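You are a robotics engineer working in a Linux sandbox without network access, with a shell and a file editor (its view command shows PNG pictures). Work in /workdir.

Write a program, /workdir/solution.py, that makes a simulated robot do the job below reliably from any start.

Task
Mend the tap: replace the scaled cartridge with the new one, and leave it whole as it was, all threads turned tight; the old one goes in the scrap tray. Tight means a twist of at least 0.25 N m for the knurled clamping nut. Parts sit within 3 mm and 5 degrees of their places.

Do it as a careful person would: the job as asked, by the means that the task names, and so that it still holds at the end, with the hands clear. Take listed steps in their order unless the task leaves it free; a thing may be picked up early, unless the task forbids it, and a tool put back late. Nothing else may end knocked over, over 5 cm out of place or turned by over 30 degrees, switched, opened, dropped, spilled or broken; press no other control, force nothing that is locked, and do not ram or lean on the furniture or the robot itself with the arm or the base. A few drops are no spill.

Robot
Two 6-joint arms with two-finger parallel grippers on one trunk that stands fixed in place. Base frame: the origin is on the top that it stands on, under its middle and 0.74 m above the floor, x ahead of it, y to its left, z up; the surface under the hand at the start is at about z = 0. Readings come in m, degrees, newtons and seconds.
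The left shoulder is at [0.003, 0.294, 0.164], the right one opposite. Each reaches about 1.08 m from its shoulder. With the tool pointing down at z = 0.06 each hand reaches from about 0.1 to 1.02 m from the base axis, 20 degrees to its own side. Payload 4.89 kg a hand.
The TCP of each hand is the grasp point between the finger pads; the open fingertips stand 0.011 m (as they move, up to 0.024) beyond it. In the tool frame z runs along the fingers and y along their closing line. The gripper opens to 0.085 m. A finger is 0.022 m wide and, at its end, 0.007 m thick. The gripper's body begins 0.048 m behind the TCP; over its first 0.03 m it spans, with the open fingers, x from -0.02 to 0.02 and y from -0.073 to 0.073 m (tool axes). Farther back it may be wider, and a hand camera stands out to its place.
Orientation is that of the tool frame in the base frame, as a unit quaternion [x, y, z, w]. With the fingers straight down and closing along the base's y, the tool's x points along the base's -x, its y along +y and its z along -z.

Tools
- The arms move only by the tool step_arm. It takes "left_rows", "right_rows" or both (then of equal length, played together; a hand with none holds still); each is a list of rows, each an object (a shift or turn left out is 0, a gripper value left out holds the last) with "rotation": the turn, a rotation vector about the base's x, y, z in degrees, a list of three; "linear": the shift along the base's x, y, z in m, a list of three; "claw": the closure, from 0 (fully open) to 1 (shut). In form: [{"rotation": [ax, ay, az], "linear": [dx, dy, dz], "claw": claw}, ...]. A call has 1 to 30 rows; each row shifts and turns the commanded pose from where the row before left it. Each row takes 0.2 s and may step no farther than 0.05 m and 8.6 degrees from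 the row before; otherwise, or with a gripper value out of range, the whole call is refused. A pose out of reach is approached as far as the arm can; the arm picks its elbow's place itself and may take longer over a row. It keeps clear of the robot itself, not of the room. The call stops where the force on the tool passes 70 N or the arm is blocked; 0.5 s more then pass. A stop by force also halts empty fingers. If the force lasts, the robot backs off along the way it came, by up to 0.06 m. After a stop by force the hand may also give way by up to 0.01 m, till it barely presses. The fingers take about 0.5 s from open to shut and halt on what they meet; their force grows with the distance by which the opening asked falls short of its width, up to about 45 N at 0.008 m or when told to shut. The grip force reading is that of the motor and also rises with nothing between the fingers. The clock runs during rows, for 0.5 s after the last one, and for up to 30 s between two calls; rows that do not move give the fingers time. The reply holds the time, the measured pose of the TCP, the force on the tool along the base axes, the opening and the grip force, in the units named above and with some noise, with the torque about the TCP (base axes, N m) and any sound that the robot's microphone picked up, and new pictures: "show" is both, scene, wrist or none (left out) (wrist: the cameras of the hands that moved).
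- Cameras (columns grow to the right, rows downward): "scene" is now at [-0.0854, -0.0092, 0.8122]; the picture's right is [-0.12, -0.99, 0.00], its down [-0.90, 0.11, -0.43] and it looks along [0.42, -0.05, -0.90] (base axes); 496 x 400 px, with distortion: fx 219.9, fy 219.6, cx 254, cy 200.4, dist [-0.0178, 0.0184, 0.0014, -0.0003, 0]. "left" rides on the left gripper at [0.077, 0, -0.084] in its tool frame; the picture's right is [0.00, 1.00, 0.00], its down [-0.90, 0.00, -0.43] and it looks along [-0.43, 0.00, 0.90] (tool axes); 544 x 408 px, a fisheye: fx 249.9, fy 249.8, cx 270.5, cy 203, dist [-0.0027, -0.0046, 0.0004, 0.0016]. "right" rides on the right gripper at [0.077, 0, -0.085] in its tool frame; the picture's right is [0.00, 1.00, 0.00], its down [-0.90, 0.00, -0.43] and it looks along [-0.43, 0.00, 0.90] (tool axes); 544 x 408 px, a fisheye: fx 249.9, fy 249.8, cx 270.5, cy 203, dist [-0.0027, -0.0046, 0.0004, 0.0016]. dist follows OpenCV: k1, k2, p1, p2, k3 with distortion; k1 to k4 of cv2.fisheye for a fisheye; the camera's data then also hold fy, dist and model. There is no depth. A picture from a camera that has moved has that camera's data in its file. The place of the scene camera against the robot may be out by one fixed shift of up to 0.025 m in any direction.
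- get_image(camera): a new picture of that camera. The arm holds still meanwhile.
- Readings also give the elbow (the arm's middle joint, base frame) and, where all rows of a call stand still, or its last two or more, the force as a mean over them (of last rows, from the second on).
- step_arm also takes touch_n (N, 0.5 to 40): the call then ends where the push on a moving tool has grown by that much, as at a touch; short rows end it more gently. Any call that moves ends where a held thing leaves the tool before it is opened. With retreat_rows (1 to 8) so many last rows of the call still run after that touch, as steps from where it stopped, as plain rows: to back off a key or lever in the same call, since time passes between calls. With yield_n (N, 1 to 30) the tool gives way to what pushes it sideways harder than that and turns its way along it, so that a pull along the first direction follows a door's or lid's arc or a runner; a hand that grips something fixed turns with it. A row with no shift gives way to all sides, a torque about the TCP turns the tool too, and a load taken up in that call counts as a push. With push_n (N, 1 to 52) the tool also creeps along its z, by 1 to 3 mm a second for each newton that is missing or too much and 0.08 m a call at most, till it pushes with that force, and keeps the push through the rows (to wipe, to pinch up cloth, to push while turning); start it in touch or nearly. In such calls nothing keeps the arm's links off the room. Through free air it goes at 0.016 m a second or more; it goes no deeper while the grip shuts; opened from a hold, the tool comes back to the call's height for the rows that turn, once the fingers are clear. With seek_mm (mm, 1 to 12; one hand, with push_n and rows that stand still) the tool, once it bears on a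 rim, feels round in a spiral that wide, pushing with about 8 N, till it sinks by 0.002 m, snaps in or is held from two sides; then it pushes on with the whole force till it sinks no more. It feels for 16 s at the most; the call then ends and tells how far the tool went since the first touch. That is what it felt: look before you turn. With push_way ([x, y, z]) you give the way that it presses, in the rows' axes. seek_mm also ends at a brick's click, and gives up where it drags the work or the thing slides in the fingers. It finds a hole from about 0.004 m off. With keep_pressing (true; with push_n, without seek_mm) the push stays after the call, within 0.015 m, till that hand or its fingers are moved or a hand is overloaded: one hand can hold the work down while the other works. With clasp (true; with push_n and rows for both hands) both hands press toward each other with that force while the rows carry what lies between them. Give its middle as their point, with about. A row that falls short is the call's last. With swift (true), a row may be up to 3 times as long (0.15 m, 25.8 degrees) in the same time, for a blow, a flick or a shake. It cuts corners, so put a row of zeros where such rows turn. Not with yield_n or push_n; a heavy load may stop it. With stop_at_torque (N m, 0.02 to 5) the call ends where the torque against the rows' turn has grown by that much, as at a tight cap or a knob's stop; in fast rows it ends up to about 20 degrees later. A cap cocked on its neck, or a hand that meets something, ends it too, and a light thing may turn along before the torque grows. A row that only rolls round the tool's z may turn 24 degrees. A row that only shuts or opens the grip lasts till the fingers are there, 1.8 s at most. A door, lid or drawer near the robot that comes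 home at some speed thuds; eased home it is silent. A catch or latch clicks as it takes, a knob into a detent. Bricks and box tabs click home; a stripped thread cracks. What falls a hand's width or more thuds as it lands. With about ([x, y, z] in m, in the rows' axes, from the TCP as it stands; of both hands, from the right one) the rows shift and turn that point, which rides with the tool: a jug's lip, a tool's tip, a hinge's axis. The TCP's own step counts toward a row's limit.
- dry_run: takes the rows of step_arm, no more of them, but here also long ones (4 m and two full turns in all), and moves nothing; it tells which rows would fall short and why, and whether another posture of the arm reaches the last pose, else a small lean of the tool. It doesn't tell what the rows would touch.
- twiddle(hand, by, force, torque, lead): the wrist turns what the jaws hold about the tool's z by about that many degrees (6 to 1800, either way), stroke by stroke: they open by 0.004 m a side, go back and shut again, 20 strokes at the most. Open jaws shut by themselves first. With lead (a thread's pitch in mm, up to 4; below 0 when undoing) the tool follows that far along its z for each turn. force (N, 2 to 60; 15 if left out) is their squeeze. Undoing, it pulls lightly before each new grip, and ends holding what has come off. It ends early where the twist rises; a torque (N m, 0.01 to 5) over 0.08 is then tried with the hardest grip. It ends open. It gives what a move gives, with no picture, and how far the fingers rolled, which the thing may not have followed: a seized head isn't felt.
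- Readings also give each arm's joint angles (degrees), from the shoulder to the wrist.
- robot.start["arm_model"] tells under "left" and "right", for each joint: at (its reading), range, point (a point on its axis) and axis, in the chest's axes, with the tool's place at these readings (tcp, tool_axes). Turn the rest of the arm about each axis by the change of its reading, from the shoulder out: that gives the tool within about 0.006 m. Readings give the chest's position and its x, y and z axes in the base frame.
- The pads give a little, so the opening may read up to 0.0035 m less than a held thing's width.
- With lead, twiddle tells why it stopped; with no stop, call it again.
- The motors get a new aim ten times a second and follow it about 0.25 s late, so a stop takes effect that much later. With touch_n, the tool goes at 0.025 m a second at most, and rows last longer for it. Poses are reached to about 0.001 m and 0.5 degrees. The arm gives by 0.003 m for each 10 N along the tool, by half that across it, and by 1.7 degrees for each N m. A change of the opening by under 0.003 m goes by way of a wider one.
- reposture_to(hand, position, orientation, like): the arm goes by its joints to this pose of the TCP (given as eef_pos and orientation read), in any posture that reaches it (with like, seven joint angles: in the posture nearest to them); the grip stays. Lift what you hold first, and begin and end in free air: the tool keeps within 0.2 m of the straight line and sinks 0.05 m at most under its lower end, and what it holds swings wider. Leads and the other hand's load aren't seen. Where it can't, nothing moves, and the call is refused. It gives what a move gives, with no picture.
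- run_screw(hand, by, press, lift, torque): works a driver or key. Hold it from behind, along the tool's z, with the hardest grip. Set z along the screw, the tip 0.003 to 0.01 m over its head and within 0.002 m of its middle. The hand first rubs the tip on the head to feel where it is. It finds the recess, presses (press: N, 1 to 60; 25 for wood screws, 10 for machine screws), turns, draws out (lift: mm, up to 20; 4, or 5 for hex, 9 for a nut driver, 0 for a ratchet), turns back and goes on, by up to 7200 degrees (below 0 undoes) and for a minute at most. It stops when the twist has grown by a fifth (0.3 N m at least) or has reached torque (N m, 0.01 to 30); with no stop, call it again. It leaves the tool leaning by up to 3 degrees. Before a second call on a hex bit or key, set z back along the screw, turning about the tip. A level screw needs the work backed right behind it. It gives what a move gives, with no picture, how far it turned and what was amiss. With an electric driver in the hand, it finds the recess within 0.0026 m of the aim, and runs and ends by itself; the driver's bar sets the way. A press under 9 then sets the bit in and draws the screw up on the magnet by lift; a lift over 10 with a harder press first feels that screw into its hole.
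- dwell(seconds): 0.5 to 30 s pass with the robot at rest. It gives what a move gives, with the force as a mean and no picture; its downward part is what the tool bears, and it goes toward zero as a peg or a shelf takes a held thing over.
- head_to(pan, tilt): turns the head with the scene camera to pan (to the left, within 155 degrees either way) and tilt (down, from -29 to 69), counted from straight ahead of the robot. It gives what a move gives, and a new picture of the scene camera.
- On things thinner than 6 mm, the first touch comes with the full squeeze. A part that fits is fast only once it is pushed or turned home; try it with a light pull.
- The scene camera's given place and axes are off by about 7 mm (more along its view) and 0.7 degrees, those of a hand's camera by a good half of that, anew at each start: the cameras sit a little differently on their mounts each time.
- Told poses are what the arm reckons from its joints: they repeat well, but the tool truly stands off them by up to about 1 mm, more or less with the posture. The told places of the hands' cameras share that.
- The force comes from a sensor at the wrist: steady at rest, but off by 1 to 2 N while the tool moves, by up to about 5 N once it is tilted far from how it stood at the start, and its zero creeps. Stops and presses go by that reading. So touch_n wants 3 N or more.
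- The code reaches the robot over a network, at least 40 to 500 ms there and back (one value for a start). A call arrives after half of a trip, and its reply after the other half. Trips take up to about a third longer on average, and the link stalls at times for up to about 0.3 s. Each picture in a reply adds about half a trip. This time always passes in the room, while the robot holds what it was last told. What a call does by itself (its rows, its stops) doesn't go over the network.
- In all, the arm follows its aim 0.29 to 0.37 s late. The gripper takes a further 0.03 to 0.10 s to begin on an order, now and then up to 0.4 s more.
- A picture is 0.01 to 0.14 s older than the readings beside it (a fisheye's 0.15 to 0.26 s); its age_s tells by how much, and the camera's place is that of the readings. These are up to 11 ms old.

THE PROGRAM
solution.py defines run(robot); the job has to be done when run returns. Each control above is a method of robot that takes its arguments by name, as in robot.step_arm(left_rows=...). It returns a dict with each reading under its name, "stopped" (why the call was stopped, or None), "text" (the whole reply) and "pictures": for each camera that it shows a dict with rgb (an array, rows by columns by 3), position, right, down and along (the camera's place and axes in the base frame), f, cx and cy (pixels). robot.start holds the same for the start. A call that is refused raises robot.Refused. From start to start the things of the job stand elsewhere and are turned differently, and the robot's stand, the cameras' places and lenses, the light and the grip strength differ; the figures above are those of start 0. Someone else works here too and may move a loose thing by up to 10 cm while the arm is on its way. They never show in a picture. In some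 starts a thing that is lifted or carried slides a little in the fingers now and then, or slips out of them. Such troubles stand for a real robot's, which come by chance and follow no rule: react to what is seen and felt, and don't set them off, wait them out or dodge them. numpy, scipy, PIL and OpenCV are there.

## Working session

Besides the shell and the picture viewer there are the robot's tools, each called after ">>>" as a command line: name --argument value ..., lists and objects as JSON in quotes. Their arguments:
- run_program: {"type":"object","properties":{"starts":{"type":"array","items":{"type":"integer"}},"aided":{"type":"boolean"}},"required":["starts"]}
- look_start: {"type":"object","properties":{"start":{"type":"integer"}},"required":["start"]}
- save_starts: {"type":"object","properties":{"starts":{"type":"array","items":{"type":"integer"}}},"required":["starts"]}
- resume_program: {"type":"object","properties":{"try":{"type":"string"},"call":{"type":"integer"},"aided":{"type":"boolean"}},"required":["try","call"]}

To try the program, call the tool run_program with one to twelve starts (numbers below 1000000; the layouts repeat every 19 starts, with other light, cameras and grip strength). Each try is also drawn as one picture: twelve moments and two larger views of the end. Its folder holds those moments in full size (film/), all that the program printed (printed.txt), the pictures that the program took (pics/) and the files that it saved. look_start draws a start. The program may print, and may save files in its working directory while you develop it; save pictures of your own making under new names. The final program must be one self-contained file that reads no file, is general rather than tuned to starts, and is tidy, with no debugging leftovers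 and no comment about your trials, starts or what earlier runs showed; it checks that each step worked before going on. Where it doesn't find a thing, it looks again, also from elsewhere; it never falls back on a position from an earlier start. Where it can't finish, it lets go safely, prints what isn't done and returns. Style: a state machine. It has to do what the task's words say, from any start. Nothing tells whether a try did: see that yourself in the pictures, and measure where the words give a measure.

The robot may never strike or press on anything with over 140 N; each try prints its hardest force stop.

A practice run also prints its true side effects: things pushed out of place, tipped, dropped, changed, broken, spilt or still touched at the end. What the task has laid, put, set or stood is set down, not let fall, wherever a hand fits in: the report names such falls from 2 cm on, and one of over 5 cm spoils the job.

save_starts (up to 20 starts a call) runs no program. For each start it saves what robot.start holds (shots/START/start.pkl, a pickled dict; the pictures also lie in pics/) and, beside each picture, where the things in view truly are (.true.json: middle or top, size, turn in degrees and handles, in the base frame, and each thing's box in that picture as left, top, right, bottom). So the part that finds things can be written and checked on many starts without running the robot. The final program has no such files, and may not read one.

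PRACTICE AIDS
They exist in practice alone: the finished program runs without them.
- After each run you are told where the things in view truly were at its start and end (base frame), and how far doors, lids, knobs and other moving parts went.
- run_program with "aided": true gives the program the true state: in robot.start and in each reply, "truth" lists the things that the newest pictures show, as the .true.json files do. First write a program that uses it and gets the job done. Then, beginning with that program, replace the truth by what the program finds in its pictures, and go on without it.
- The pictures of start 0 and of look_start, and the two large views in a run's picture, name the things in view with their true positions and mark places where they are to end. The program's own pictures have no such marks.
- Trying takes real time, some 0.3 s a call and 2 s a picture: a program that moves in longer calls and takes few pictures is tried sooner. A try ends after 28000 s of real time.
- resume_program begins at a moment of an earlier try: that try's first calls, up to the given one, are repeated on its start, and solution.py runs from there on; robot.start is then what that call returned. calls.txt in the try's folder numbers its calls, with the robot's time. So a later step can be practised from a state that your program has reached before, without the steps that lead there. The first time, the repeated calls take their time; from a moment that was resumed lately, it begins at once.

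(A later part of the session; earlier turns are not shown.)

View /tmp/m.png

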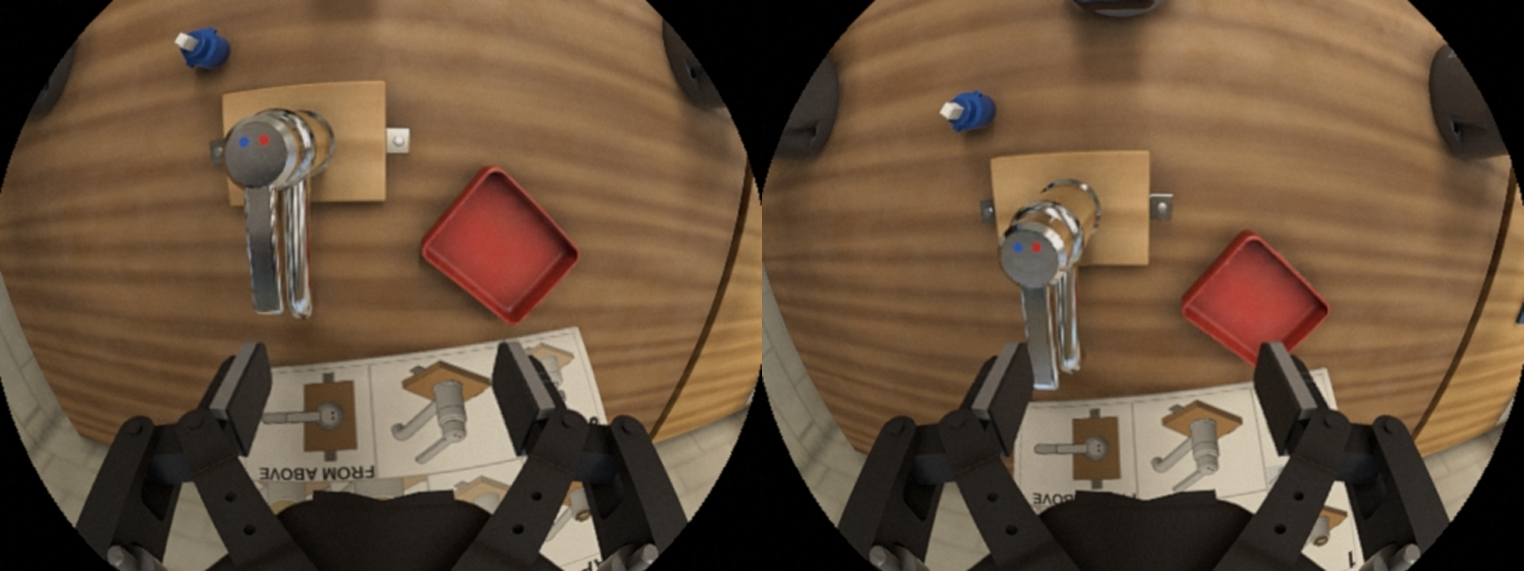

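```bash
cd /workdir && wc -l src/*.py && cat dev/build.sh
```

```text
  106 src/a_base.py
  158 src/b_view.py
  111 src/c0_parts.py
  121 src/c1_fit.py
   64 src/c2_find.py
  118 src/c3_kit.py
  194 src/d_hand.py
  174 src/e_room.py
  210 src/f_pilot.py
  467 src/g_job.py
 1723 total
#!/bin/sh
# build.sh [extra dev files] : concatenates src (+ extras) into solution.py
cd /workdir && cat src/*.py "$@" > solution.py && python3 -c "
import time;t=time.time();exec(open('solution.py').read());print('ok',round(time.time()-t,1))"
```

```bash
cd /workdir && cat src/g_job.py
```

```text
# ---------------------------------------------------------------- the job

THREAD_PITCH = 0.0015
THREAD_LENGTH = 0.005
LUG_HEIGHT = 0.0065
LEAST_SLIDE, MOST_SLIDE = -0.002, 0.007
STROKE_END = 145
TIGHT = 0.5
SAFE_HEIGHT = 0.22
MOST_SETBACKS = 10
MOST_STATES = 300
WAY_OUT = [(0.45, 0.5), (0.3, 0.72), (0.0, 0.78), (-0.21, 0.67)]
SURVEYS = [[((0.33, -0.38), 0), ((0.28, -0.15), 0), ((0.28, 0.12), 0), ((0.26, -0.02), 150), ((0.32, -0.27), 150)],
           [((0.5, -0.42), 100), ((0.45, -0.15), -60), ((0.38, 0.25), 60), ((0.22, 0.12), 140), ((0.24, -0.18), 90)]]


class Job:
    """The state machine. Each state is a method that does one step and gives the next state."""

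    def __init__(self, robot):
        self.hand, self.idle_hand = Hand(robot, "right"), Hand(robot, "left")
        self.lever, self.cover, self.nut = Lever("lever"), Cover("cover"), Nut("clamping nut")
        self.old, self.new = Cartridge("scaled cartridge"), Cartridge("new cartridge", Where.LOOSE, "blue")
        self.parts = [self.old, self.new, self.nut, self.cover, self.lever]
        self.room = Room(self.parts)
        self.pilot = Pilot(self.hand, self.room)
        self.part = self.lever
        self.just_seen = None
        self.views, self.first_views = [], {}

    def run(self):
        state = self.make_room
        for _ in range(MOST_STATES):
            try:
                state = state()
            except (Setback, self.hand.robot.Refused) as trouble:
                print(f"Setback with the {self.part.name} ({state.__name__}): {trouble}")
                self.part.setbacks += 1
                state = self.lay_down if isinstance(trouble, Fumble) else self.recover
            if state is None or self.part.setbacks >= MOST_SETBACKS:
                break
        self.finish()

    # ------------------------------------------------------------ taking stock

    def make_room(self):
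        """Swing the idle arm round to the back, which turns its shoulder away from the work."""
        idle, hand = self.idle_hand, self.hand
        idle.move(at_height(idle.aim, 0.5), *(hand_down(place, idle.heading(place), 0.58) for place in WAY_OUT))
        hand.move(at_height(hand.aim, max(hand.height, 0.34)), opening=FULL_OPENING)
        return self.find_tap

    @property
    def untouched(self):
        return self.lever.pose is None and self.lever.where is Where.ON_TAP

    def survey(self, tries):
        """Views of the whole table, from other places at every other try."""
        views = []
        for station in SURVEYS[tries % 2]:
            for view in self.pilot.look_from([hand_down(*station, 0.34)]):
                if self.untouched:
                    self.first_views[station] = view
                else:
                    view.earlier = self.first_views.get(station)
                views.append(view)
        if not views:
            raise Setback("no view of the table could be reached")
        return views

    def find_tap(self):
        """Find the lever's two dots, and measure the tap and the camera's mount by them."""
        room, hand = self.room, self.hand
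        self.views += self.survey(self.part.setbacks)
        room.find_tray(self.views)
        room.chart(self.views)
        for place in room.blots(self.views, self.lever, DOT_HEIGHT)[:4]:
            views = self.pilot.look_from(hand_down(place + (0, aside), 0, 0.24) for aside in (-0.07, 0.07))
            if all(find_dots(view, place, 0.05) is None for view in views):
                continue
            views += self.pilot.look_from([shift(*place + (0.03, 0), 0.21) @ turn(Y * 25) @ FINGERS_DOWN] + [
                hand_down(place, hand.heading(place) + yaw, 0.185) for yaw in (-135, -45, 45, 135)])
            dotted = [(view, dots) for view in views if (dots := find_dots(view, place, 0.05)) is not None]
            if len(dotted) < 5:
                continue
            tap, mount_error = fit_tap(*zip(*dotted), place)
            seat = tap @ shift(z=LEVER_SEAT)
            if np.mean([likeness([view], LEVER_SHAPE, view.seeming(mount_error) @ seat) for view in views]) > 0.2:
                room.tap, hand.mount_error = tap, mount_error
                self.views += views
                return self.find_tray
        raise Setback("the tap was not found")

    def find_tray(self):
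        for view in self.views:
            view.pose = view.told @ self.hand.mount_error
        if not self.room.find_tray(self.views):
            self.views += self.survey(self.part.setbacks + 1)
            raise Setback("the scrap tray was not found")
        self.room.chart(self.views)
        self.room.note_bare(self.views)
        for part in (self.old, self.nut, self.cover, self.lever):
            part.pose = self.seat(part)
        self.new.last_place = next(iter(self.room.blots(self.views, self.new)), None)
        return self.choose

    def seat(self, part):
        return self.room.tap @ shift(z=part.seat)

    def due(self):
        """The part that goes to its place next, once all that covers it is off the tap."""
        left = [part for part in self.parts if part.where is not Where.DONE and (part, part.where) != (self.old, Where.LOST)]
        free = all(part.where is not Where.ON_TAP and not self.in_the_way(part) for part in left[1:])
        return left[0] if left and free and left[0].where is not Where.LOST else None

    def in_the_way(self, part):
        if part.where is not Where.LOOSE or part.pose is None:
            return False
        points = carry_points(inverse(self.room.tap) @ part.pose, part.shape.points)
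        return np.any((length(points[:, :2]) < 0.06) & (points[:, 2] > 0.075))

    def choose(self):
        """First know where everything is, then clear the tap from the top down, then build it up."""
        astray = [part for part in self.parts if part.where is Where.LOOSE and part.pose is None]
        on_tap = [part for part in self.parts[::-1] if part.where is Where.ON_TAP]
        part = next(iter(astray + list(filter(self.in_the_way, self.parts)) + on_tap), self.due())
        if part is None:
            return self.look_over
        self.part = part
        return self.pick if part.where is Where.ON_TAP or part is self.just_seen else self.find

    def find(self):
        """Look for a loose part: where it last was, then all over the table and on top of the tap."""
        part, room = self.part, self.room
        part.pose = None
        for views, place, on_tap in self.leads(part):
            part.pose = room.recognise(views, part, place, on_tap) if views else None
            if part.pose is not None:
                part.last_place, part.searches = carry_points(part.pose, THICK)[:2], 0
                self.just_seen, self.views = part, views
                room.note_bare(views)
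                if part is self.old and part.set_down and room.find_tray(views) and room.in_tray(part):
                    part.where = Where.DONE
                return self.choose
        part.searches += 1
        if part.searches >= 3:
            part.where = Where.LOST
        raise Setback("it was not found")

    def leads(self, part):
        """Views to seek the part in, each with the place in them and whether that is on top of the tap."""
        twist = (0, 40, -40)[part.setbacks % 3]
        if part.last_place is not None and (views := self.pilot.look_around(part.last_place, 0.025, part, twist)):
            near = [(length(place - part.last_place), place) for place in self.room.blots(views, part)]
            for apart, place in sorted(near, key=lambda one: one[0])[:3]:
                if apart < 0.2:
                    yield views if apart < 0.03 else self.pilot.look_around(place, 0.025, part, twist), place, False
            yield views, part.last_place, False
        views = self.survey(part.searches)
        self.room.find_tray(views)
        axis = self.room.tap[:2, 3]
        clear, others = ([place for place in self.room.blots(views, part, least=least) if length(place - axis) < 0.55]
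                         for least in (0.2, 0.0))
        for place in clear[:2] + [axis] + others[len(clear[:2]):4]:
            yield self.pilot.look_around(place, 0.11 if place is axis else 0.025, part, twist), place, place is axis

    def look_over(self):
        """At the end, see that the scaled cartridge is still in the tray."""
        if self.old.where is not Where.DONE or self.just_seen is self.old:
            return None
        self.old.where = Where.LOOSE
        return self.choose

    # ------------------------------------------------------------ taking and setting down

    def pick(self):
        part, hand, pilot = self.part, self.hand, self.pilot
        views = self.views if self.just_seen is part else []
        self.just_seen = None
        for pose, held in islice(pilot.holds(part), 40):
            tool = pose @ held.tool
            if pilot.travel(tool @ shift(z=-HOVER), max(0.05, held.opening), then=[tool]):
                break
        else:
            raise Setback("the hand cannot get at it")
        view = hand.look()
        self.room.screen(views + [view], part)
        score, now = fits([view], part.shape, [pose], disc(0.021), ON_THE_LEVEL)[0]
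        if part.where is Where.LOOSE:
            if score < 0.15 or length(now[:3, 3] - pose[:3, 3]) > 0.005:
                raise Setback("it is no longer where it was seen")
            if lean(pose) < 1:
                pose = refine(views + [view], part.shape, pose, (0.002, 0.002, 0, 0, 0, 0))
        hand.move(pose @ held.tool @ shift(z=-HOVER), opening=held.opening)
        hand.feel(hand.aim[:3, 2] * HOVER, force=6.0, step=0.005)
        if length(hand.pose[:3, 3] - (pose @ held.tool)[:3, 3]) > 0.004:
            raise Setback("the fingers met something on their way in")
        if not hand.close_on(held.width):
            hand.open_to(held.opening)
            raise Setback("the fingers did not shut on it")
        pilot.take_up(part, pose, held)
        pilot.note_hold()
        part.ready = part.fit_for_work(pose, held) and (part.where is Where.LOOSE or part is self.old)
        part.set_down = False
        return self.unscrew if part is self.nut and part.where is Where.ON_TAP else self.lift

    def lift(self):
        """Draw the part straight up: clear of the tap if it is on it, else once it is out from under things."""
        part, hand, pilot = self.part, self.hand, self.pilot
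        pose, rise, steps = hand.pose @ pilot.held, 0.025, [0.01 * Z]
        if length(carry_points(pose, THICK)[:2] - self.room.tap[:2, 3]) < 0.04:
            rise = max(0.01, self.room.top_of_tap(part) + 0.026 - part.lowest(pose))
        elif (way := pilot.way_out()).any():
            steps = [0.003 * Z, way, 0.007 * Z]
        if any(hand.feel(step, force=35.0 if step[2] else 8.0, step=0.005) for step in steps):
            pilot.let_go()
            raise Setback("it does not come free")
        part.where, part.pose = Where.LOOSE, None
        hand.move(shift(z=rise - 0.01) @ hand.aim, step=0.01)
        if part.ready and part is self.old:
            return self.scrap
        return self.fit if part.ready and part is self.due() else self.set_aside

    def carry(self, spots=None):
        """Take the load to just above a place where it can be let go. Gives its pose there."""
        pilot = self.pilot
        for pose in islice(pilot.placings(spots), 30):
            tool = pose @ inverse(pilot.held)
            if pilot.travel(shift(z=0.04 if spots else 0.015) @ tool, then=[tool, tool @ shift(z=-HOVER - slant(tool) / 2500)]):
                return pose
        raise Fumble("there is no place where it can be stood")

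    def set_aside(self):
        for _ in range(3):
            pose = self.carry()
            if self.pilot.check_hold():
                break
        return self.set_down(pose)

    def scrap(self):
        """Carry the scaled cartridge to the tray, and see that the tray is still there."""
        room = self.room
        pose, tray = self.carry(room.tray_spots()), room.tray
        if not room.find_tray([self.hand.look()]) and not room.find_tray(self.survey(self.part.setbacks)):
            raise Setback("the scrap tray was not found")
        if length(room.tray[:2, 3] - tray[:2, 3]) > 0.015:
            raise Setback("the scrap tray is no longer where it was seen")
        return self.set_down(pose) if self.pilot.check_hold() else self.scrap

    def set_down(self, pose):
        part, hand, pilot = self.part, self.hand, self.pilot

        def above():
            return part.lowest(hand.pose @ pilot.held) - part.lowest(pose)

        if not hand.feel(-Z * (above() - 0.005), step=0.004):
            hand.feel(-Z * 0.04, step=0.0015)
        if above() > 0.009:
            self.room.bare[length(self.room.grid(0)[..., :2] - pose[:2, 3]) < 0.03] = False
            raise Fumble("it bears on something too early")
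        part.last_place, part.set_down = carry_points(pose, THICK)[:2], True
        pilot.let_go()
        return self.choose

    def lay_down(self):
        """Feel the load down onto an open place, however it hangs, so that it can be taken afresh."""
        part, hand, pilot = self.part, self.hand, self.pilot
        hand.move(at_height(hand.aim, max(hand.height, SAFE_HEIGHT)), step=0.015)
        for spot in self.room.free_spots(part, 0.16, hand.foot):
            if pilot.travel(hand_down(spot, hand.heading(spot), SAFE_HEIGHT), then=[hand_down(spot, hand.heading(spot), 0.02)]):
                hand.feel(-Z * (SAFE_HEIGHT - 0.02), step=0.005)
                part.last_place = spot[:2]
                pilot.let_go()
                return self.recover
        raise Setback("there is no place to set it down")

    # ------------------------------------------------------------ the work at the tap

    def proud(self):
        """How far the load stands above its seat, or the nut above the start of its thread."""
        goal = self.seat(self.part)[2, 3] + THREAD_LENGTH * (self.part is self.nut)
        return (self.hand.pose @ self.pilot.held)[2, 3] - goal

    def line_up(self, height):
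        """Bring the load over its seat, that far above it."""
        hand, pilot = self.hand, self.pilot
        wanted = STROKE_END if self.part is self.nut else 0
        tools = [shift(z=height) @ pose @ inverse(pilot.held) for pose in self.part.alike(self.seat(self.part))]
        tool = min(tools, key=lambda tool: abs(hand.wrist(tool)[1] - wanted))
        if not pilot.travel(tool, then=[shift(z=-height) @ tool]):
            raise Setback("there is no way to the tap")
        hand.settle(tool)

    def lower(self):
        """Feel the load down as far as it goes, a little harder each time that it catches."""
        hand = self.hand
        hand.sound = None
        for force in (4, 6, 8, None, 8, 12):
            if force is None:
                hand.seek()
            else:
                hand.feel(-Z * (self.proud() + 0.008), force, step=0.004 if force == 4 else 0.002)
            if hand.sound == "snap" or self.proud() < 0.0015:
                break

    def fit(self):
        part, hand, pilot = self.part, self.hand, self.pilot
        height = self.room.top_of_tap(part) + 0.024 - self.seat(part)[2, 3]
        self.line_up(height)
        if not pilot.check_hold() or not LEAST_SLIDE < pilot.slide() < MOST_SLIDE:
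            raise Setback("it has shifted in the fingers")
        self.lower()
        if part is self.new and abs(self.proud() - LUG_HEIGHT) < 0.0025:
            # The lugs bear on the collar, so they lie across the notches.
            hand.move(shift(z=height) @ hand.aim, step=0.01)
            pilot.held = pilot.held @ turn(Z * 90)
            self.line_up(height)
            self.lower()
        if self.proud() > MOST_SLIDE and hand.sound != "snap":
            raise Setback("it does not go home")
        return self.screw_on if part is self.nut else self.press_home

    def press_home(self):
        """Push the part home. The cover and the lever snap on, which is heard or borne out by a light pull."""
        part, hand = self.part, self.hand
        hand.bear(8 if hand.sound == "snap" or part is self.new else 20)
        if part is not self.new:
            height = hand.height
            hand.bear(1)
            hand.bear(-2.5)
            stayed = hand.height - height < 0.0004 and self.proud() < 0.0015
            hand.bear(8)
            if not (stayed or hand.sound == "snap"):
                raise Setback("it does not snap on")
        # The pads draw back as they open; a light push keeps them from pulling the part off again.
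        hand.bear(4)
        part.where, part.pose = Where.ON_TAP, self.seat(part)
        self.pilot.let_go()
        part.fast = hand.sound != "pop"
        return self.inspect

    def stroke(self, end, lift=0.0, **options):
        """Turn the nut till the wrist is at that angle, following the thread. Tells whether a stop came first."""
        angle = end - self.hand.wrist(self.hand.aim)[1]
        return self.hand.twist(angle, THREAD_PITCH * angle / 360 + lift, **options)

    def grip_anew(self, roll):
        """Let go of the nut on its thread, wind the wrist back to that angle and take hold again."""
        hand, held = self.hand, self.nut.work_grips[0]
        axis = self.room.tap[:2, 3]
        pose = upright(axis, hand.heading(axis) + roll, self.seat(self.nut)[2, 3] + THREAD_LENGTH / 2)
        self.pilot.load = None
        hand.open_to(held.opening)
        hand.move(pose @ held.tool)
        hand.settle(pose @ held.tool, within=0.0007)
        if not hand.close_on(held.width):
            hand.open_to(held.opening)
            raise Setback("the fingers did not shut on it")
        self.pilot.take_up(self.nut, pose, held)

    def nut_is_free(self):
        """Try the nut with a light pull."""
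        hand, height = self.hand, self.hand.height
        hand.nudge(z=height + 0.004 - hand.aim[2, 3])
        if hand.height - height > 0.0025 and hand.force[2] > -5:
            return True
        hand.nudge(z=-0.004, rest=0)
        return False

    def unscrew(self):
        for _ in range(10):
            self.stroke(STROKE_END, lift=0.0008)
            if self.nut_is_free():
                self.pilot.held = inverse(self.hand.pose) @ at_height(self.hand.pose @ self.pilot.held,
                                                                      self.seat(self.nut)[2, 3] + 2 * THREAD_LENGTH)
                return self.lift
            self.grip_anew(-STROKE_END)
        raise Setback("it does not come off its thread")

    def screw_on(self):
        """Start the nut on its thread."""
        hand = self.hand
        for force in (4, 7, 10):
            hand.bear(force)
            self.stroke(-STROKE_END, step=15, stop_at_torque=0.2)
            if not self.nut_is_free():
                self.nut.where, self.nut.pose = Where.ON_TAP, self.seat(self.nut)
                return self.tighten
            hand.twist(STROKE_END - hand.wrist(hand.aim)[1])
            self.lower()
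        raise Setback("it does not catch the thread")

    def tighten(self):
        """Run the nut down, then turn it on in small steps till the wrist feels that it is tight."""
        hand = self.hand
        for _ in range(9):
            self.grip_anew(STROKE_END)
            if not self.stroke(-STROKE_END + 15, step=15, stop_at_torque=0.2):
                continue
            for _ in range(20):
                hand.play([hand.aim @ turn(Z * 1.5)] * 3)
                if hand.moment[2] > TIGHT:
                    self.nut.fast = True
                    self.pilot.let_go()
                    return self.inspect
        raise Setback("it does not get tight")

    def inspect(self):
        """See whether the part sits where it belongs. If not, it has to come off again."""
        part, seat = self.part, self.seat(self.part)
        views = self.pilot.look_around(seat[:2, 3], 0.1, part)
        if not views:
            raise Setback("no view of the tap could be reached")
        self.room.screen(views, part)
        heights = np.outer(np.arange(0, 0.012, 0.001), Z)
        score, pose = fits(views, part.shape, [seat], heights, (0.002, 0.002, 0.004, 1, 1, 10))[0]
        askew = part is self.lever and (length(turn_between(seat, pose)) > 4.5 or lean(pose) > 2.5)
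        fast, part.fast = part.fast, False
        if score < 0.15 or part.tint_shown(views, pose) < 0.2:
            part.where, part.pose, part.last_place = Where.LOOSE, None, None
            raise Setback("it is not on the tap")
        if abs(pose[2, 3] - seat[2, 3]) > 0.002 or length(pose[:2, 3] - seat[:2, 3]) > 0.003 or askew or not fast:
            part.pose = at_height(seat, pose[2, 3])
            raise Setback("it does not sit fast")
        part.where = Where.DONE
        print(f"The {part.name} {part.where.value}.")
        return self.choose

    # ------------------------------------------------------------ setbacks and the end

    def recover(self):
        """Get the hand clear and settle what is known of the part, so that the work can go on."""
        part, hand, pilot = self.part, self.hand, self.pilot
        self.just_seen, part.ready = None, False
        if self.untouched:
            return self.find_tap if self.room.tap is None else self.find_tray
        if pilot.load and hand.least_opening is None:
            pilot.load = None
            if part.where is Where.LOOSE:
                part.pose, part.last_place = None, None
            hand.open_to(pilot.grip.opening)
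        elif pilot.load and part.where is Where.LOOSE:
            return self.scrap if part is self.old and part.pose is None and part.setbacks % 4 else self.lift
        elif pilot.load:
            pilot.let_go()
        if hand.height < SAFE_HEIGHT - 0.03:
            hand.move(hand.aim @ shift(z=-0.03), at_height(hand.aim @ shift(z=-0.03), SAFE_HEIGHT), step=0.015)
        return self.choose

    def finish(self):
        """Put down what is still held, take the hand away and tell what is not done."""
        hand = self.hand
        for step in (lambda: hand.least_opening and hand.feel(-Z * hand.height),
                     lambda: self.pilot.load and self.pilot.let_go(),
                     lambda: hand.move(at_height(hand.aim, max(hand.height, 0.36)))):
            try:
                step()
            except (Setback, hand.robot.Refused) as trouble:
                print(f"While clearing the hand: {trouble}")
        left = [f"the {part.name} {part.where.value}" for part in self.parts if part.where is not Where.DONE]
        print("Not done: " + "; ".join(left) + "." if left else "The tap is mended.")


def run(robot):
    Job(robot).run()
```

```bash
cd /workdir && cat src/a_base.py src/b_view.py src/c0_parts.py
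```

```text
"""Mend a mixer tap: swap its scaled cartridge for the new one and close it up again.

Lengths are in metres and angles in degrees. A pose is a 4 x 4 matrix in the base frame.
A part's own frame has its origin in the middle of its foot and z up along its axis.
"""
import re
from collections import namedtuple
from enum import Enum
from functools import cached_property, lru_cache
from itertools import islice, product

import cv2
import numpy as np
from scipy import ndimage
from scipy.optimize import least_squares
from scipy.spatial.transform import Rotation


class Setback(Exception):
    """A step did not work; the state machine takes stock and tries again."""


class Fumble(Setback):
    """The load sits in the fingers in some way that the planned moves do not fit."""


# ---------------------------------------------------------------- poses

X, Y, Z = np.eye(3)


def shift(x=0.0, y=0.0, z=0.0):
    pose = np.eye(4)
    pose[:3, 3] = x, y, z
    return pose


def turn(vector):
    """The pose that turns by a rotation vector."""
    pose = np.eye(4)
    pose[:3, :3] = cv2.Rodrigues(np.radians(np.asarray(vector, float)))[0]
    return pose


def shift_and_turn(change):
    return shift(*change[:3]) @ turn(change[3:])


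def turn_between(first, second):
    return Rotation.from_matrix(second[:3, :3] @ first[:3, :3].T).as_rotvec(degrees=True)


def inverse(pose):
    return np.linalg.inv(pose)


def carry_points(pose, points):
    return np.asarray(points) @ pose[:3, :3].T + pose[:3, 3]


def at_height(pose, z):
    return shift(z=z - pose[2, 3]) @ pose


def length(vector):
    return np.linalg.norm(vector, axis=-1)


def unit(vector):
    return vector / np.maximum(length(vector), 1e-12)[..., None]


def wrap(angle, period=360.0):
    return (angle + period / 2) % period - period / 2


def bearing(vector):
    return np.degrees(np.arctan2(vector[1], vector[0]))


def lean(pose):
    """How far the pose's z stands off the vertical."""
    return np.degrees(np.arccos(np.clip(pose[2, 2], -1, 1)))


def split_turn(pose):
    """The pose's turn as a yaw about the vertical, followed by a swing about a level axis."""
    axis = np.cross(Z, pose[:3, 2])
    swing = (unit(axis) if length(axis) > 1e-9 else X) * lean(pose)
    return bearing((turn(-swing) @ pose)[:3, 0]), swing


def upright(place, yaw=0.0, z=0.0):
    return shift(place[0], place[1], z) @ turn(Z * yaw)


FINGERS_DOWN = turn(Y * 180)


def hand_down(place, yaw, z):
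    return upright(place, yaw, z) @ FINGERS_DOWN


def slant(tool):
    """How far the fingers point off straight down."""
    return 180 - lean(tool)


# ---------------------------------------------------------------- pictures

CAMERA_PLACE = (0.077, 0.0, -0.085)


class View:
    """A picture of the hand's fisheye camera, with the geometry that goes with it."""

    def __init__(self, picture, mount_error, tool, opening):
        self.told = shift(*carry_points(tool, CAMERA_PLACE))
        self.told[:3, :3] = np.column_stack([picture[axis] for axis in ("right", "down", "along")])
        self.pose = self.told @ mount_error
        self.tool, self.hand = tool.copy(), hand_boxes(opening) + [[-0.002], [0.002]]
        self.focal = np.array([picture["f"], picture["fy"]])
        self.middle = np.array([picture["cx"], picture["cy"]])
        self.bend = np.append(np.asarray(picture["dist"])[::-1], 1.0)
        self.rgb = np.asarray(picture["rgb"], np.float32)
        self.tones = np.log(blur(self.rgb, 0.7) + 12)
        self.screens = []
        self.earlier = None

    @cached_property
    def edges(self):
        """Each pixel's edge as a vector at twice its normal's angle; a clear edge has length 1."""
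        down, right = np.gradient(self.tones, axis=(0, 1))
        twice = np.dstack([(right ** 2 - down ** 2).sum(axis=2), 2 * (right * down).sum(axis=2)])
        power = (right ** 2 + down ** 2).sum(axis=2)
        return twice / (0.5 * power + 0.5 * cv2.dilate(power, np.ones((3, 3))) + 0.07 ** 2)[..., None]

    @cached_property
    def colours(self):
        """Red over green, green over blue, and brightness, as logarithms."""
        red, green, blue = cv2.split(blur(self.tones, 1.0))
        return np.dstack([red - green, green - blue, (red + green + blue) / 3])

    @cached_property
    def foreign(self):
        """From 0 where a pixel has the table's colour to 1 where it clearly has not."""
        table = level_grid((0.1, -0.45), (0.45, 0.35), 0.005, 0.0).reshape(-1, 3)
        table = table[self.sees(table)]
        if len(table) < 100:
            return np.ones(self.rgb.shape[:2], np.float32)
        wood = sample(self.colours, self.project(table))
        apart = np.abs(wood - np.median(wood, axis=0))
        wood = wood[np.all(apart < 4 * np.median(apart, axis=0), axis=1)]
        spread = np.cov(wood.T) + np.diag([0.015, 0.02, 0.1]) ** 2
        off = self.colours - wood.mean(axis=0)
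        return ramp(np.sqrt((off @ np.linalg.inv(spread) * off).sum(axis=2)), 3.5, 6.5)

    @cached_property
    def news(self):
        """Like foreign, but without what an earlier view from the same place showed as well."""
        if self.earlier is None:
            return self.foreign
        before, play = self.earlier.tones, np.ones((5, 5))
        now = self.tones - np.median(self.tones - before, axis=(0, 1))
        change = np.maximum(now - cv2.dilate(before, play), cv2.erode(before, play) - now).max(axis=2)
        return self.foreign * cv2.dilate(ramp(change, 0.06, 0.16), play)

    @cached_property
    def table(self):
        """1 where a pixel shows the table, else 0."""
        return np.float32(largest_patch(ndimage.binary_opening(self.foreign < 0.6, iterations=3)))

    @cached_property
    def tints(self):
        """How much each pixel looks blue, red, brass or grey, from 0 to 1."""
        reddish, yellowish, _ = cv2.split(self.colours)
        blue, brass = ramp(-yellowish, 0.12, 0.27), ramp(yellowish - reddish, 0.25, 0.45)
        red = ramp(reddish - np.maximum(yellowish, 0), 0.13, 0.25)
        return {"blue": blue, "red": red, "brass": brass, "grey": self.foreign * (1 - blue) * (1 - red) * (1 - brass)}

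    def seeming(self, mount_error):
        """How things would seem to be moved in this view if the camera's mount had that error."""
        return self.pose @ inverse(self.told @ mount_error)

    def project(self, points):
        local = (np.asarray(points) - self.pose[:3, 3]) @ self.pose[:3, :3]
        aside = np.hypot(local[..., 0], local[..., 1]) + 1e-12
        angle = np.arctan2(aside, local[..., 2])
        spread = angle * np.polyval(self.bend, np.minimum(angle, 1.4) ** 2) / aside
        return self.middle + self.focal * local[..., :2] * spread[..., None]

    def frames(self, pixels):
        size = np.array(self.rgb.shape[1::-1])
        return (np.all((pixels > 3) & (pixels < size - 4), axis=-1)
                & (length(pixels - self.middle) < 0.49 * size[0]))

    def sees(self, points):
        """Which points are in the picture, and neither behind the hand nor behind a screen."""
        seen = self.frames(self.project(points))
        for pose, boxes in [(self.tool, self.hand)] + self.screens:
            back = inverse(pose)
            seen &= ~hidden(carry_points(back, self.pose[:3, 3]), carry_points(back, points), boxes)
        return seen


def blur(image, width):
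    return cv2.GaussianBlur(image, (0, 0), width)


def ramp(values, low, high):
    return np.clip((values - low) / (high - low), 0, 1).astype(np.float32)


def largest_patch(mask):
    labels = ndimage.label(mask)[0]
    return labels == 1 + np.argmax(np.bincount(labels.ravel(), minlength=2)[1:])


def sample(image, pixels):
    grid = np.ascontiguousarray(pixels, np.float32)
    grid = grid.reshape(-1, pixels.shape[-2], 2)
    values = cv2.remap(image, grid, None, cv2.INTER_LINEAR, borderMode=cv2.BORDER_REPLICATE)
    return values.reshape(pixels.shape[:-1] + image.shape[2:])


def level_grid(low, high, cell, z):
    xs, ys = (np.arange(a, b + cell / 2, cell) for a, b in zip(low, high))
    return np.stack(np.meshgrid(xs, ys, [z], indexing="ij"), axis=-1)[:, :, 0]


def from_above(views, images, grid):
    """What each view's image holds at the grid's points; masked where the view doesn't show them."""
    return np.ma.array([sample(image, view.project(grid)) for view, image in zip(views, images)],
                       mask=[~view.sees(grid) for view in views])


def hidden(eye, points, boxes):
    """Which points lie behind one of the boxes, each given by its low and its high corner."""
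    enters, leaves = np.float32(0), np.float32(1)
    for axis in range(3):
        ray = np.float32(points[..., axis, None] - eye[axis] + 1e-9)
        near, far = (np.float32(boxes[:, side, axis] - eye[axis]) / ray for side in (0, 1))
        enters, leaves = np.maximum(enters, np.minimum(near, far)), np.minimum(leaves, np.maximum(near, far))
    return (enters < leaves).any(axis=-1)


def fingertip(opening):
    """How far the fingertips stand beyond the TCP: they swing on links as they shut."""
    link = 0.05715
    return 0.024 - link + np.sqrt(link ** 2 - (opening / 2 - 0.0056) ** 2)


def hand_boxes(opening):
    """The gripper as boxes in the tool frame: its body, and each finger's pad and links."""
    tip, gap = fingertip(opening), opening / 2
    finger = [((-0.011, gap, tip - 0.0375), (0.011, gap + 0.0075, tip)),
              ((-0.008, gap + 0.006, tip - 0.045), (0.008, gap + 0.014, tip - 0.004)),
              ((-0.0175, gap + 0.002, tip - 0.060), (0.0175, gap + 0.034, tip - 0.038)),
              ((-0.0195, gap / 2 + 0.002, -0.06), (0.0195, gap / 2 + 0.052, tip - 0.055))]
    boxes = [((-0.02, -0.07, -0.078), (0.02, 0.07, -0.052)), ((-0.038, -0.04, -0.2), (0.038, 0.04, -0.09)),
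             ((-0.058, -0.02, -0.13), (-0.035, 0.02, -0.08))]
    for low, high in finger:
        boxes += [(low, high), ((low[0], -high[1], low[2]), (high[0], -low[1], high[2]))]
    return np.array(boxes)


# ---------------------------------------------------------------- the parts' shapes (in mm)

def lathe(*profile, foot=(0, 0, 0)):
    """A round solid from its (radius, height) outline, which runs up on the outside.

    Gives its edges (point, direction, the two faces' normals, sharpness) and a test for inside.
    """
    profile = np.array(profile) / 1000
    sides = np.roll(profile, -1, axis=0) - profile
    normals = unit(sides[:, ::-1] * (1, -1))

    def spun(pair, angle):
        return np.array([pair[0] * np.cos(angle), pair[0] * np.sin(angle), pair[1]])

    edges = []
    for index, (corner, side) in enumerate(zip(profile, sides)):
        before, after = normals[index - 1], normals[index]
        for a in np.linspace(0, 2 * np.pi, int(2 * np.pi * corner[0] / EDGE_STEP), endpoint=False):
            edges.append((spun(corner, a), spun((1, 0), a + np.pi / 2), spun(before, a), spun(after, a),
                          before @ after < 0.9))
        count = round(length(side) / EDGE_STEP) if abs(side[1]) > 1e-6 else 0
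        for a in np.radians(np.arange(0, 360, 10)):
            edges += [(spun(corner + side * (k + 0.5) / count, a), spun(unit(side), a),
                       spun(after, a - np.radians(5)), spun(after, a + np.radians(5)), False) for k in range(count)]

    def inside(points):
        radius, height = length(points[..., :2] - foot[:2]), points[..., 2] - foot[2]
        crossings = [((height > z) != (height > z + up)) & (radius < r + out * (height - z) / up)
                     for (r, z), (out, up) in zip(profile, sides) if abs(up) > 1e-6]
        return np.sum(crossings, axis=0) % 2 == 1

    return [(point + foot, *rest) for point, *rest in edges], inside


def block(middle, size, pitch=0.0):
    """A box, as edges and a test for inside."""
    pose, half = shift(*np.array(middle) / 1000) @ turn(Y * pitch), np.array(size) / 2000
    axes, edges = pose[:3, :3].T, []
    for a, b, c in ((0, 1, 2), (1, 2, 0), (2, 0, 1)):
        count = max(2, round(2 * half[a] / EDGE_STEP))
        for u, v in ((1, 1), (1, -1), (-1, 1), (-1, -1)):
            start = pose[:3, 3] + u * half[b] * axes[b] + v * half[c] * axes[c]
            edges += [(start + axes[a] * half[a] * ((2 * k + 1) / count - 1), axes[a], u * axes[b], v * axes[c], True)
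                      for k in range(count)]
    return edges, lambda points: np.all(np.abs(carry_points(inverse(pose), points)) < half, axis=-1)


EDGE_STEP = 0.0025


class Shape:
    """Solids joined into one thing, which can tell what edges an eye sees on it."""

    CELL = 0.0005

    def __init__(self, *solids):
        edges = [edge for own, _ in solids for edge in own]
        self.points, self.ways, self.faces_a, self.faces_b, self.sharp = map(np.array, zip(*edges))
        self.low, high = self.points.min(axis=0) - 0.002, self.points.max(axis=0) + 0.002
        self.middle = (self.low + high) / 2
        self.radius = length(self.points - self.middle).max()
        cells = np.moveaxis(np.indices(((high - self.low) / self.CELL).astype(int)), 0, -1)
        self.filled = np.any([inside(self.low + (cells + 0.5) * self.CELL) for _, inside in solids], axis=0)

    def holds(self, points):
        cells = np.clip(((points - self.low) / self.CELL).astype(int), 0, np.array(self.filled.shape) - 1)
        return self.filled[cells[..., 0], cells[..., 1], cells[..., 2]]

    def edges_seen(self, eye):
        sight = unit(eye - self.points)
        front_a, front_b = ((sight * faces).sum(axis=1) > 0 for faces in (self.faces_a, self.faces_b))
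        shown = np.flatnonzero((front_a != front_b) | (front_a & self.sharp))
        start = self.points[shown] + 0.0006 * unit(self.faces_a[shown] + self.faces_b[shown])
        steps = 0.1 * np.linspace(0, 1, 24) ** 2
        return shown[~self.holds(start[:, None] + sight[shown, None] * steps[:, None]).any(axis=1)]


DOTS = np.array([(-8, -6, 29.2), (-8, 6, 29.2)]) / 1000
LEVER_SHAPE = Shape(lathe((0, 0), (22.9, 0), (22.9, 24.6), (19, 29.1), (0, 29.1)),
                    block((56, 0, 30.3), (80, 17.5, 5.5), pitch=-8), block((0, 0, 1), (11.5, 11.5, 2)),
                    *(lathe((0, -2), (2.8, -2), (2.8, 0), (0, 0), foot=dot) for dot in DOTS))
COVER_SHAPE = Shape(lathe((26.5, 0), (28.3, 0), (28.3, 14), (27.6, 18.6), (25.7, 22.8), (22.7, 26.1), (18.8, 28.2),
                          (14.6, 28.9), (13.3, 28.9), (13.3, 22.1), (24, 22.1), (26.5, 16)))
NUT_SHAPE = Shape(lathe((21, 0), (24.6, 0), (23.6, 17.1), (12.9, 17.1), (12.9, 11.8), (21, 11.8)))
CARTRIDGE_SHAPE = Shape(lathe((0, 0), (16.3, 0), (17.5, 2.5), (17.5, 36.1), (12.5, 36.1), (12.5, 49.1), (0, 49.1)),
                        block((0, 0, 58.7), (10.1, 10.1, 19.4)), block((0, 0, 31.5), (7, 41, 5.4)))
BOARD_SHAPE = Shape(block((0, 0, 8.4), (108.6, 148.7, 16.8)))

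# The space that things take up, as boxes with rounded corners: x from, to; y from, to; z from, to; radius.
LEVER_BULK = np.array([(-23, 23, -23, 23, 0, 29, 23), (20, 97, -10, 10, 22, 40, 0)]) / 1000
COVER_BULK = np.array([(-28, 28, -28, 28, 0, 28, 28)]) / 1000
NUT_BULK = np.array([(-24, 24, -24, 24, 0, 17, 24)]) / 1000
CARTRIDGE_BULK = np.array([(-18, 18, -20, 20, 0, 38, 18), (-12, 12, -12, 12, 38, 50, 12), (-6, 6, -6, 6, 50, 70, 4)]) / 1000
TAP_BULK = np.array([(-55, 55, -75, 75, 0, 18, 0), (-11, 11, -97, 97, 0, 9, 0), (-28, 28, -28, 28, 18, 80, 28),
                     (-21, 21, -21, 21, 80, 93, 21), (20, 153, -11, 11, 44, 77, 10),
                     (131, 153, -11, 11, 34, 50, 10)]) / 1000
TAP_BORE = np.array([(-19, 19, -19, 19, 58, 100, 19)]) / 1000
TRAY_BULK = np.array([(-70, 70, -55, 55, 0, 4, 0), (-71, -65, -55, 55, 0, 28, 0), (65, 71, -55, 55, 0, 28, 0),
                      (-70, 70, -56, -50, 0, 28, 0), (-70, 70, 50, 56, 0, 28, 0)]) / 1000
BOARD_TOP, (TRAY_FLOOR, TRAY_RIM) = TAP_BULK[0, 5], TRAY_BULK[:2, 5]


def distance_to(bulk, pose, points):
    """How far each point is from the thing; below 0 inside it."""
    local = carry_points(inverse(pose), points)[..., None, :]
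    beyond = np.maximum(bulk[:, 0:6:2] - local, local - bulk[:, 1:6:2])
    aside = beyond[..., :2] + bulk[:, 6:]
    level = length(np.maximum(aside, 0)) + np.minimum(aside.max(axis=-1), 0) - bulk[:, 6]
    return np.maximum(level, beyond[..., 2]).min(axis=-1)
```

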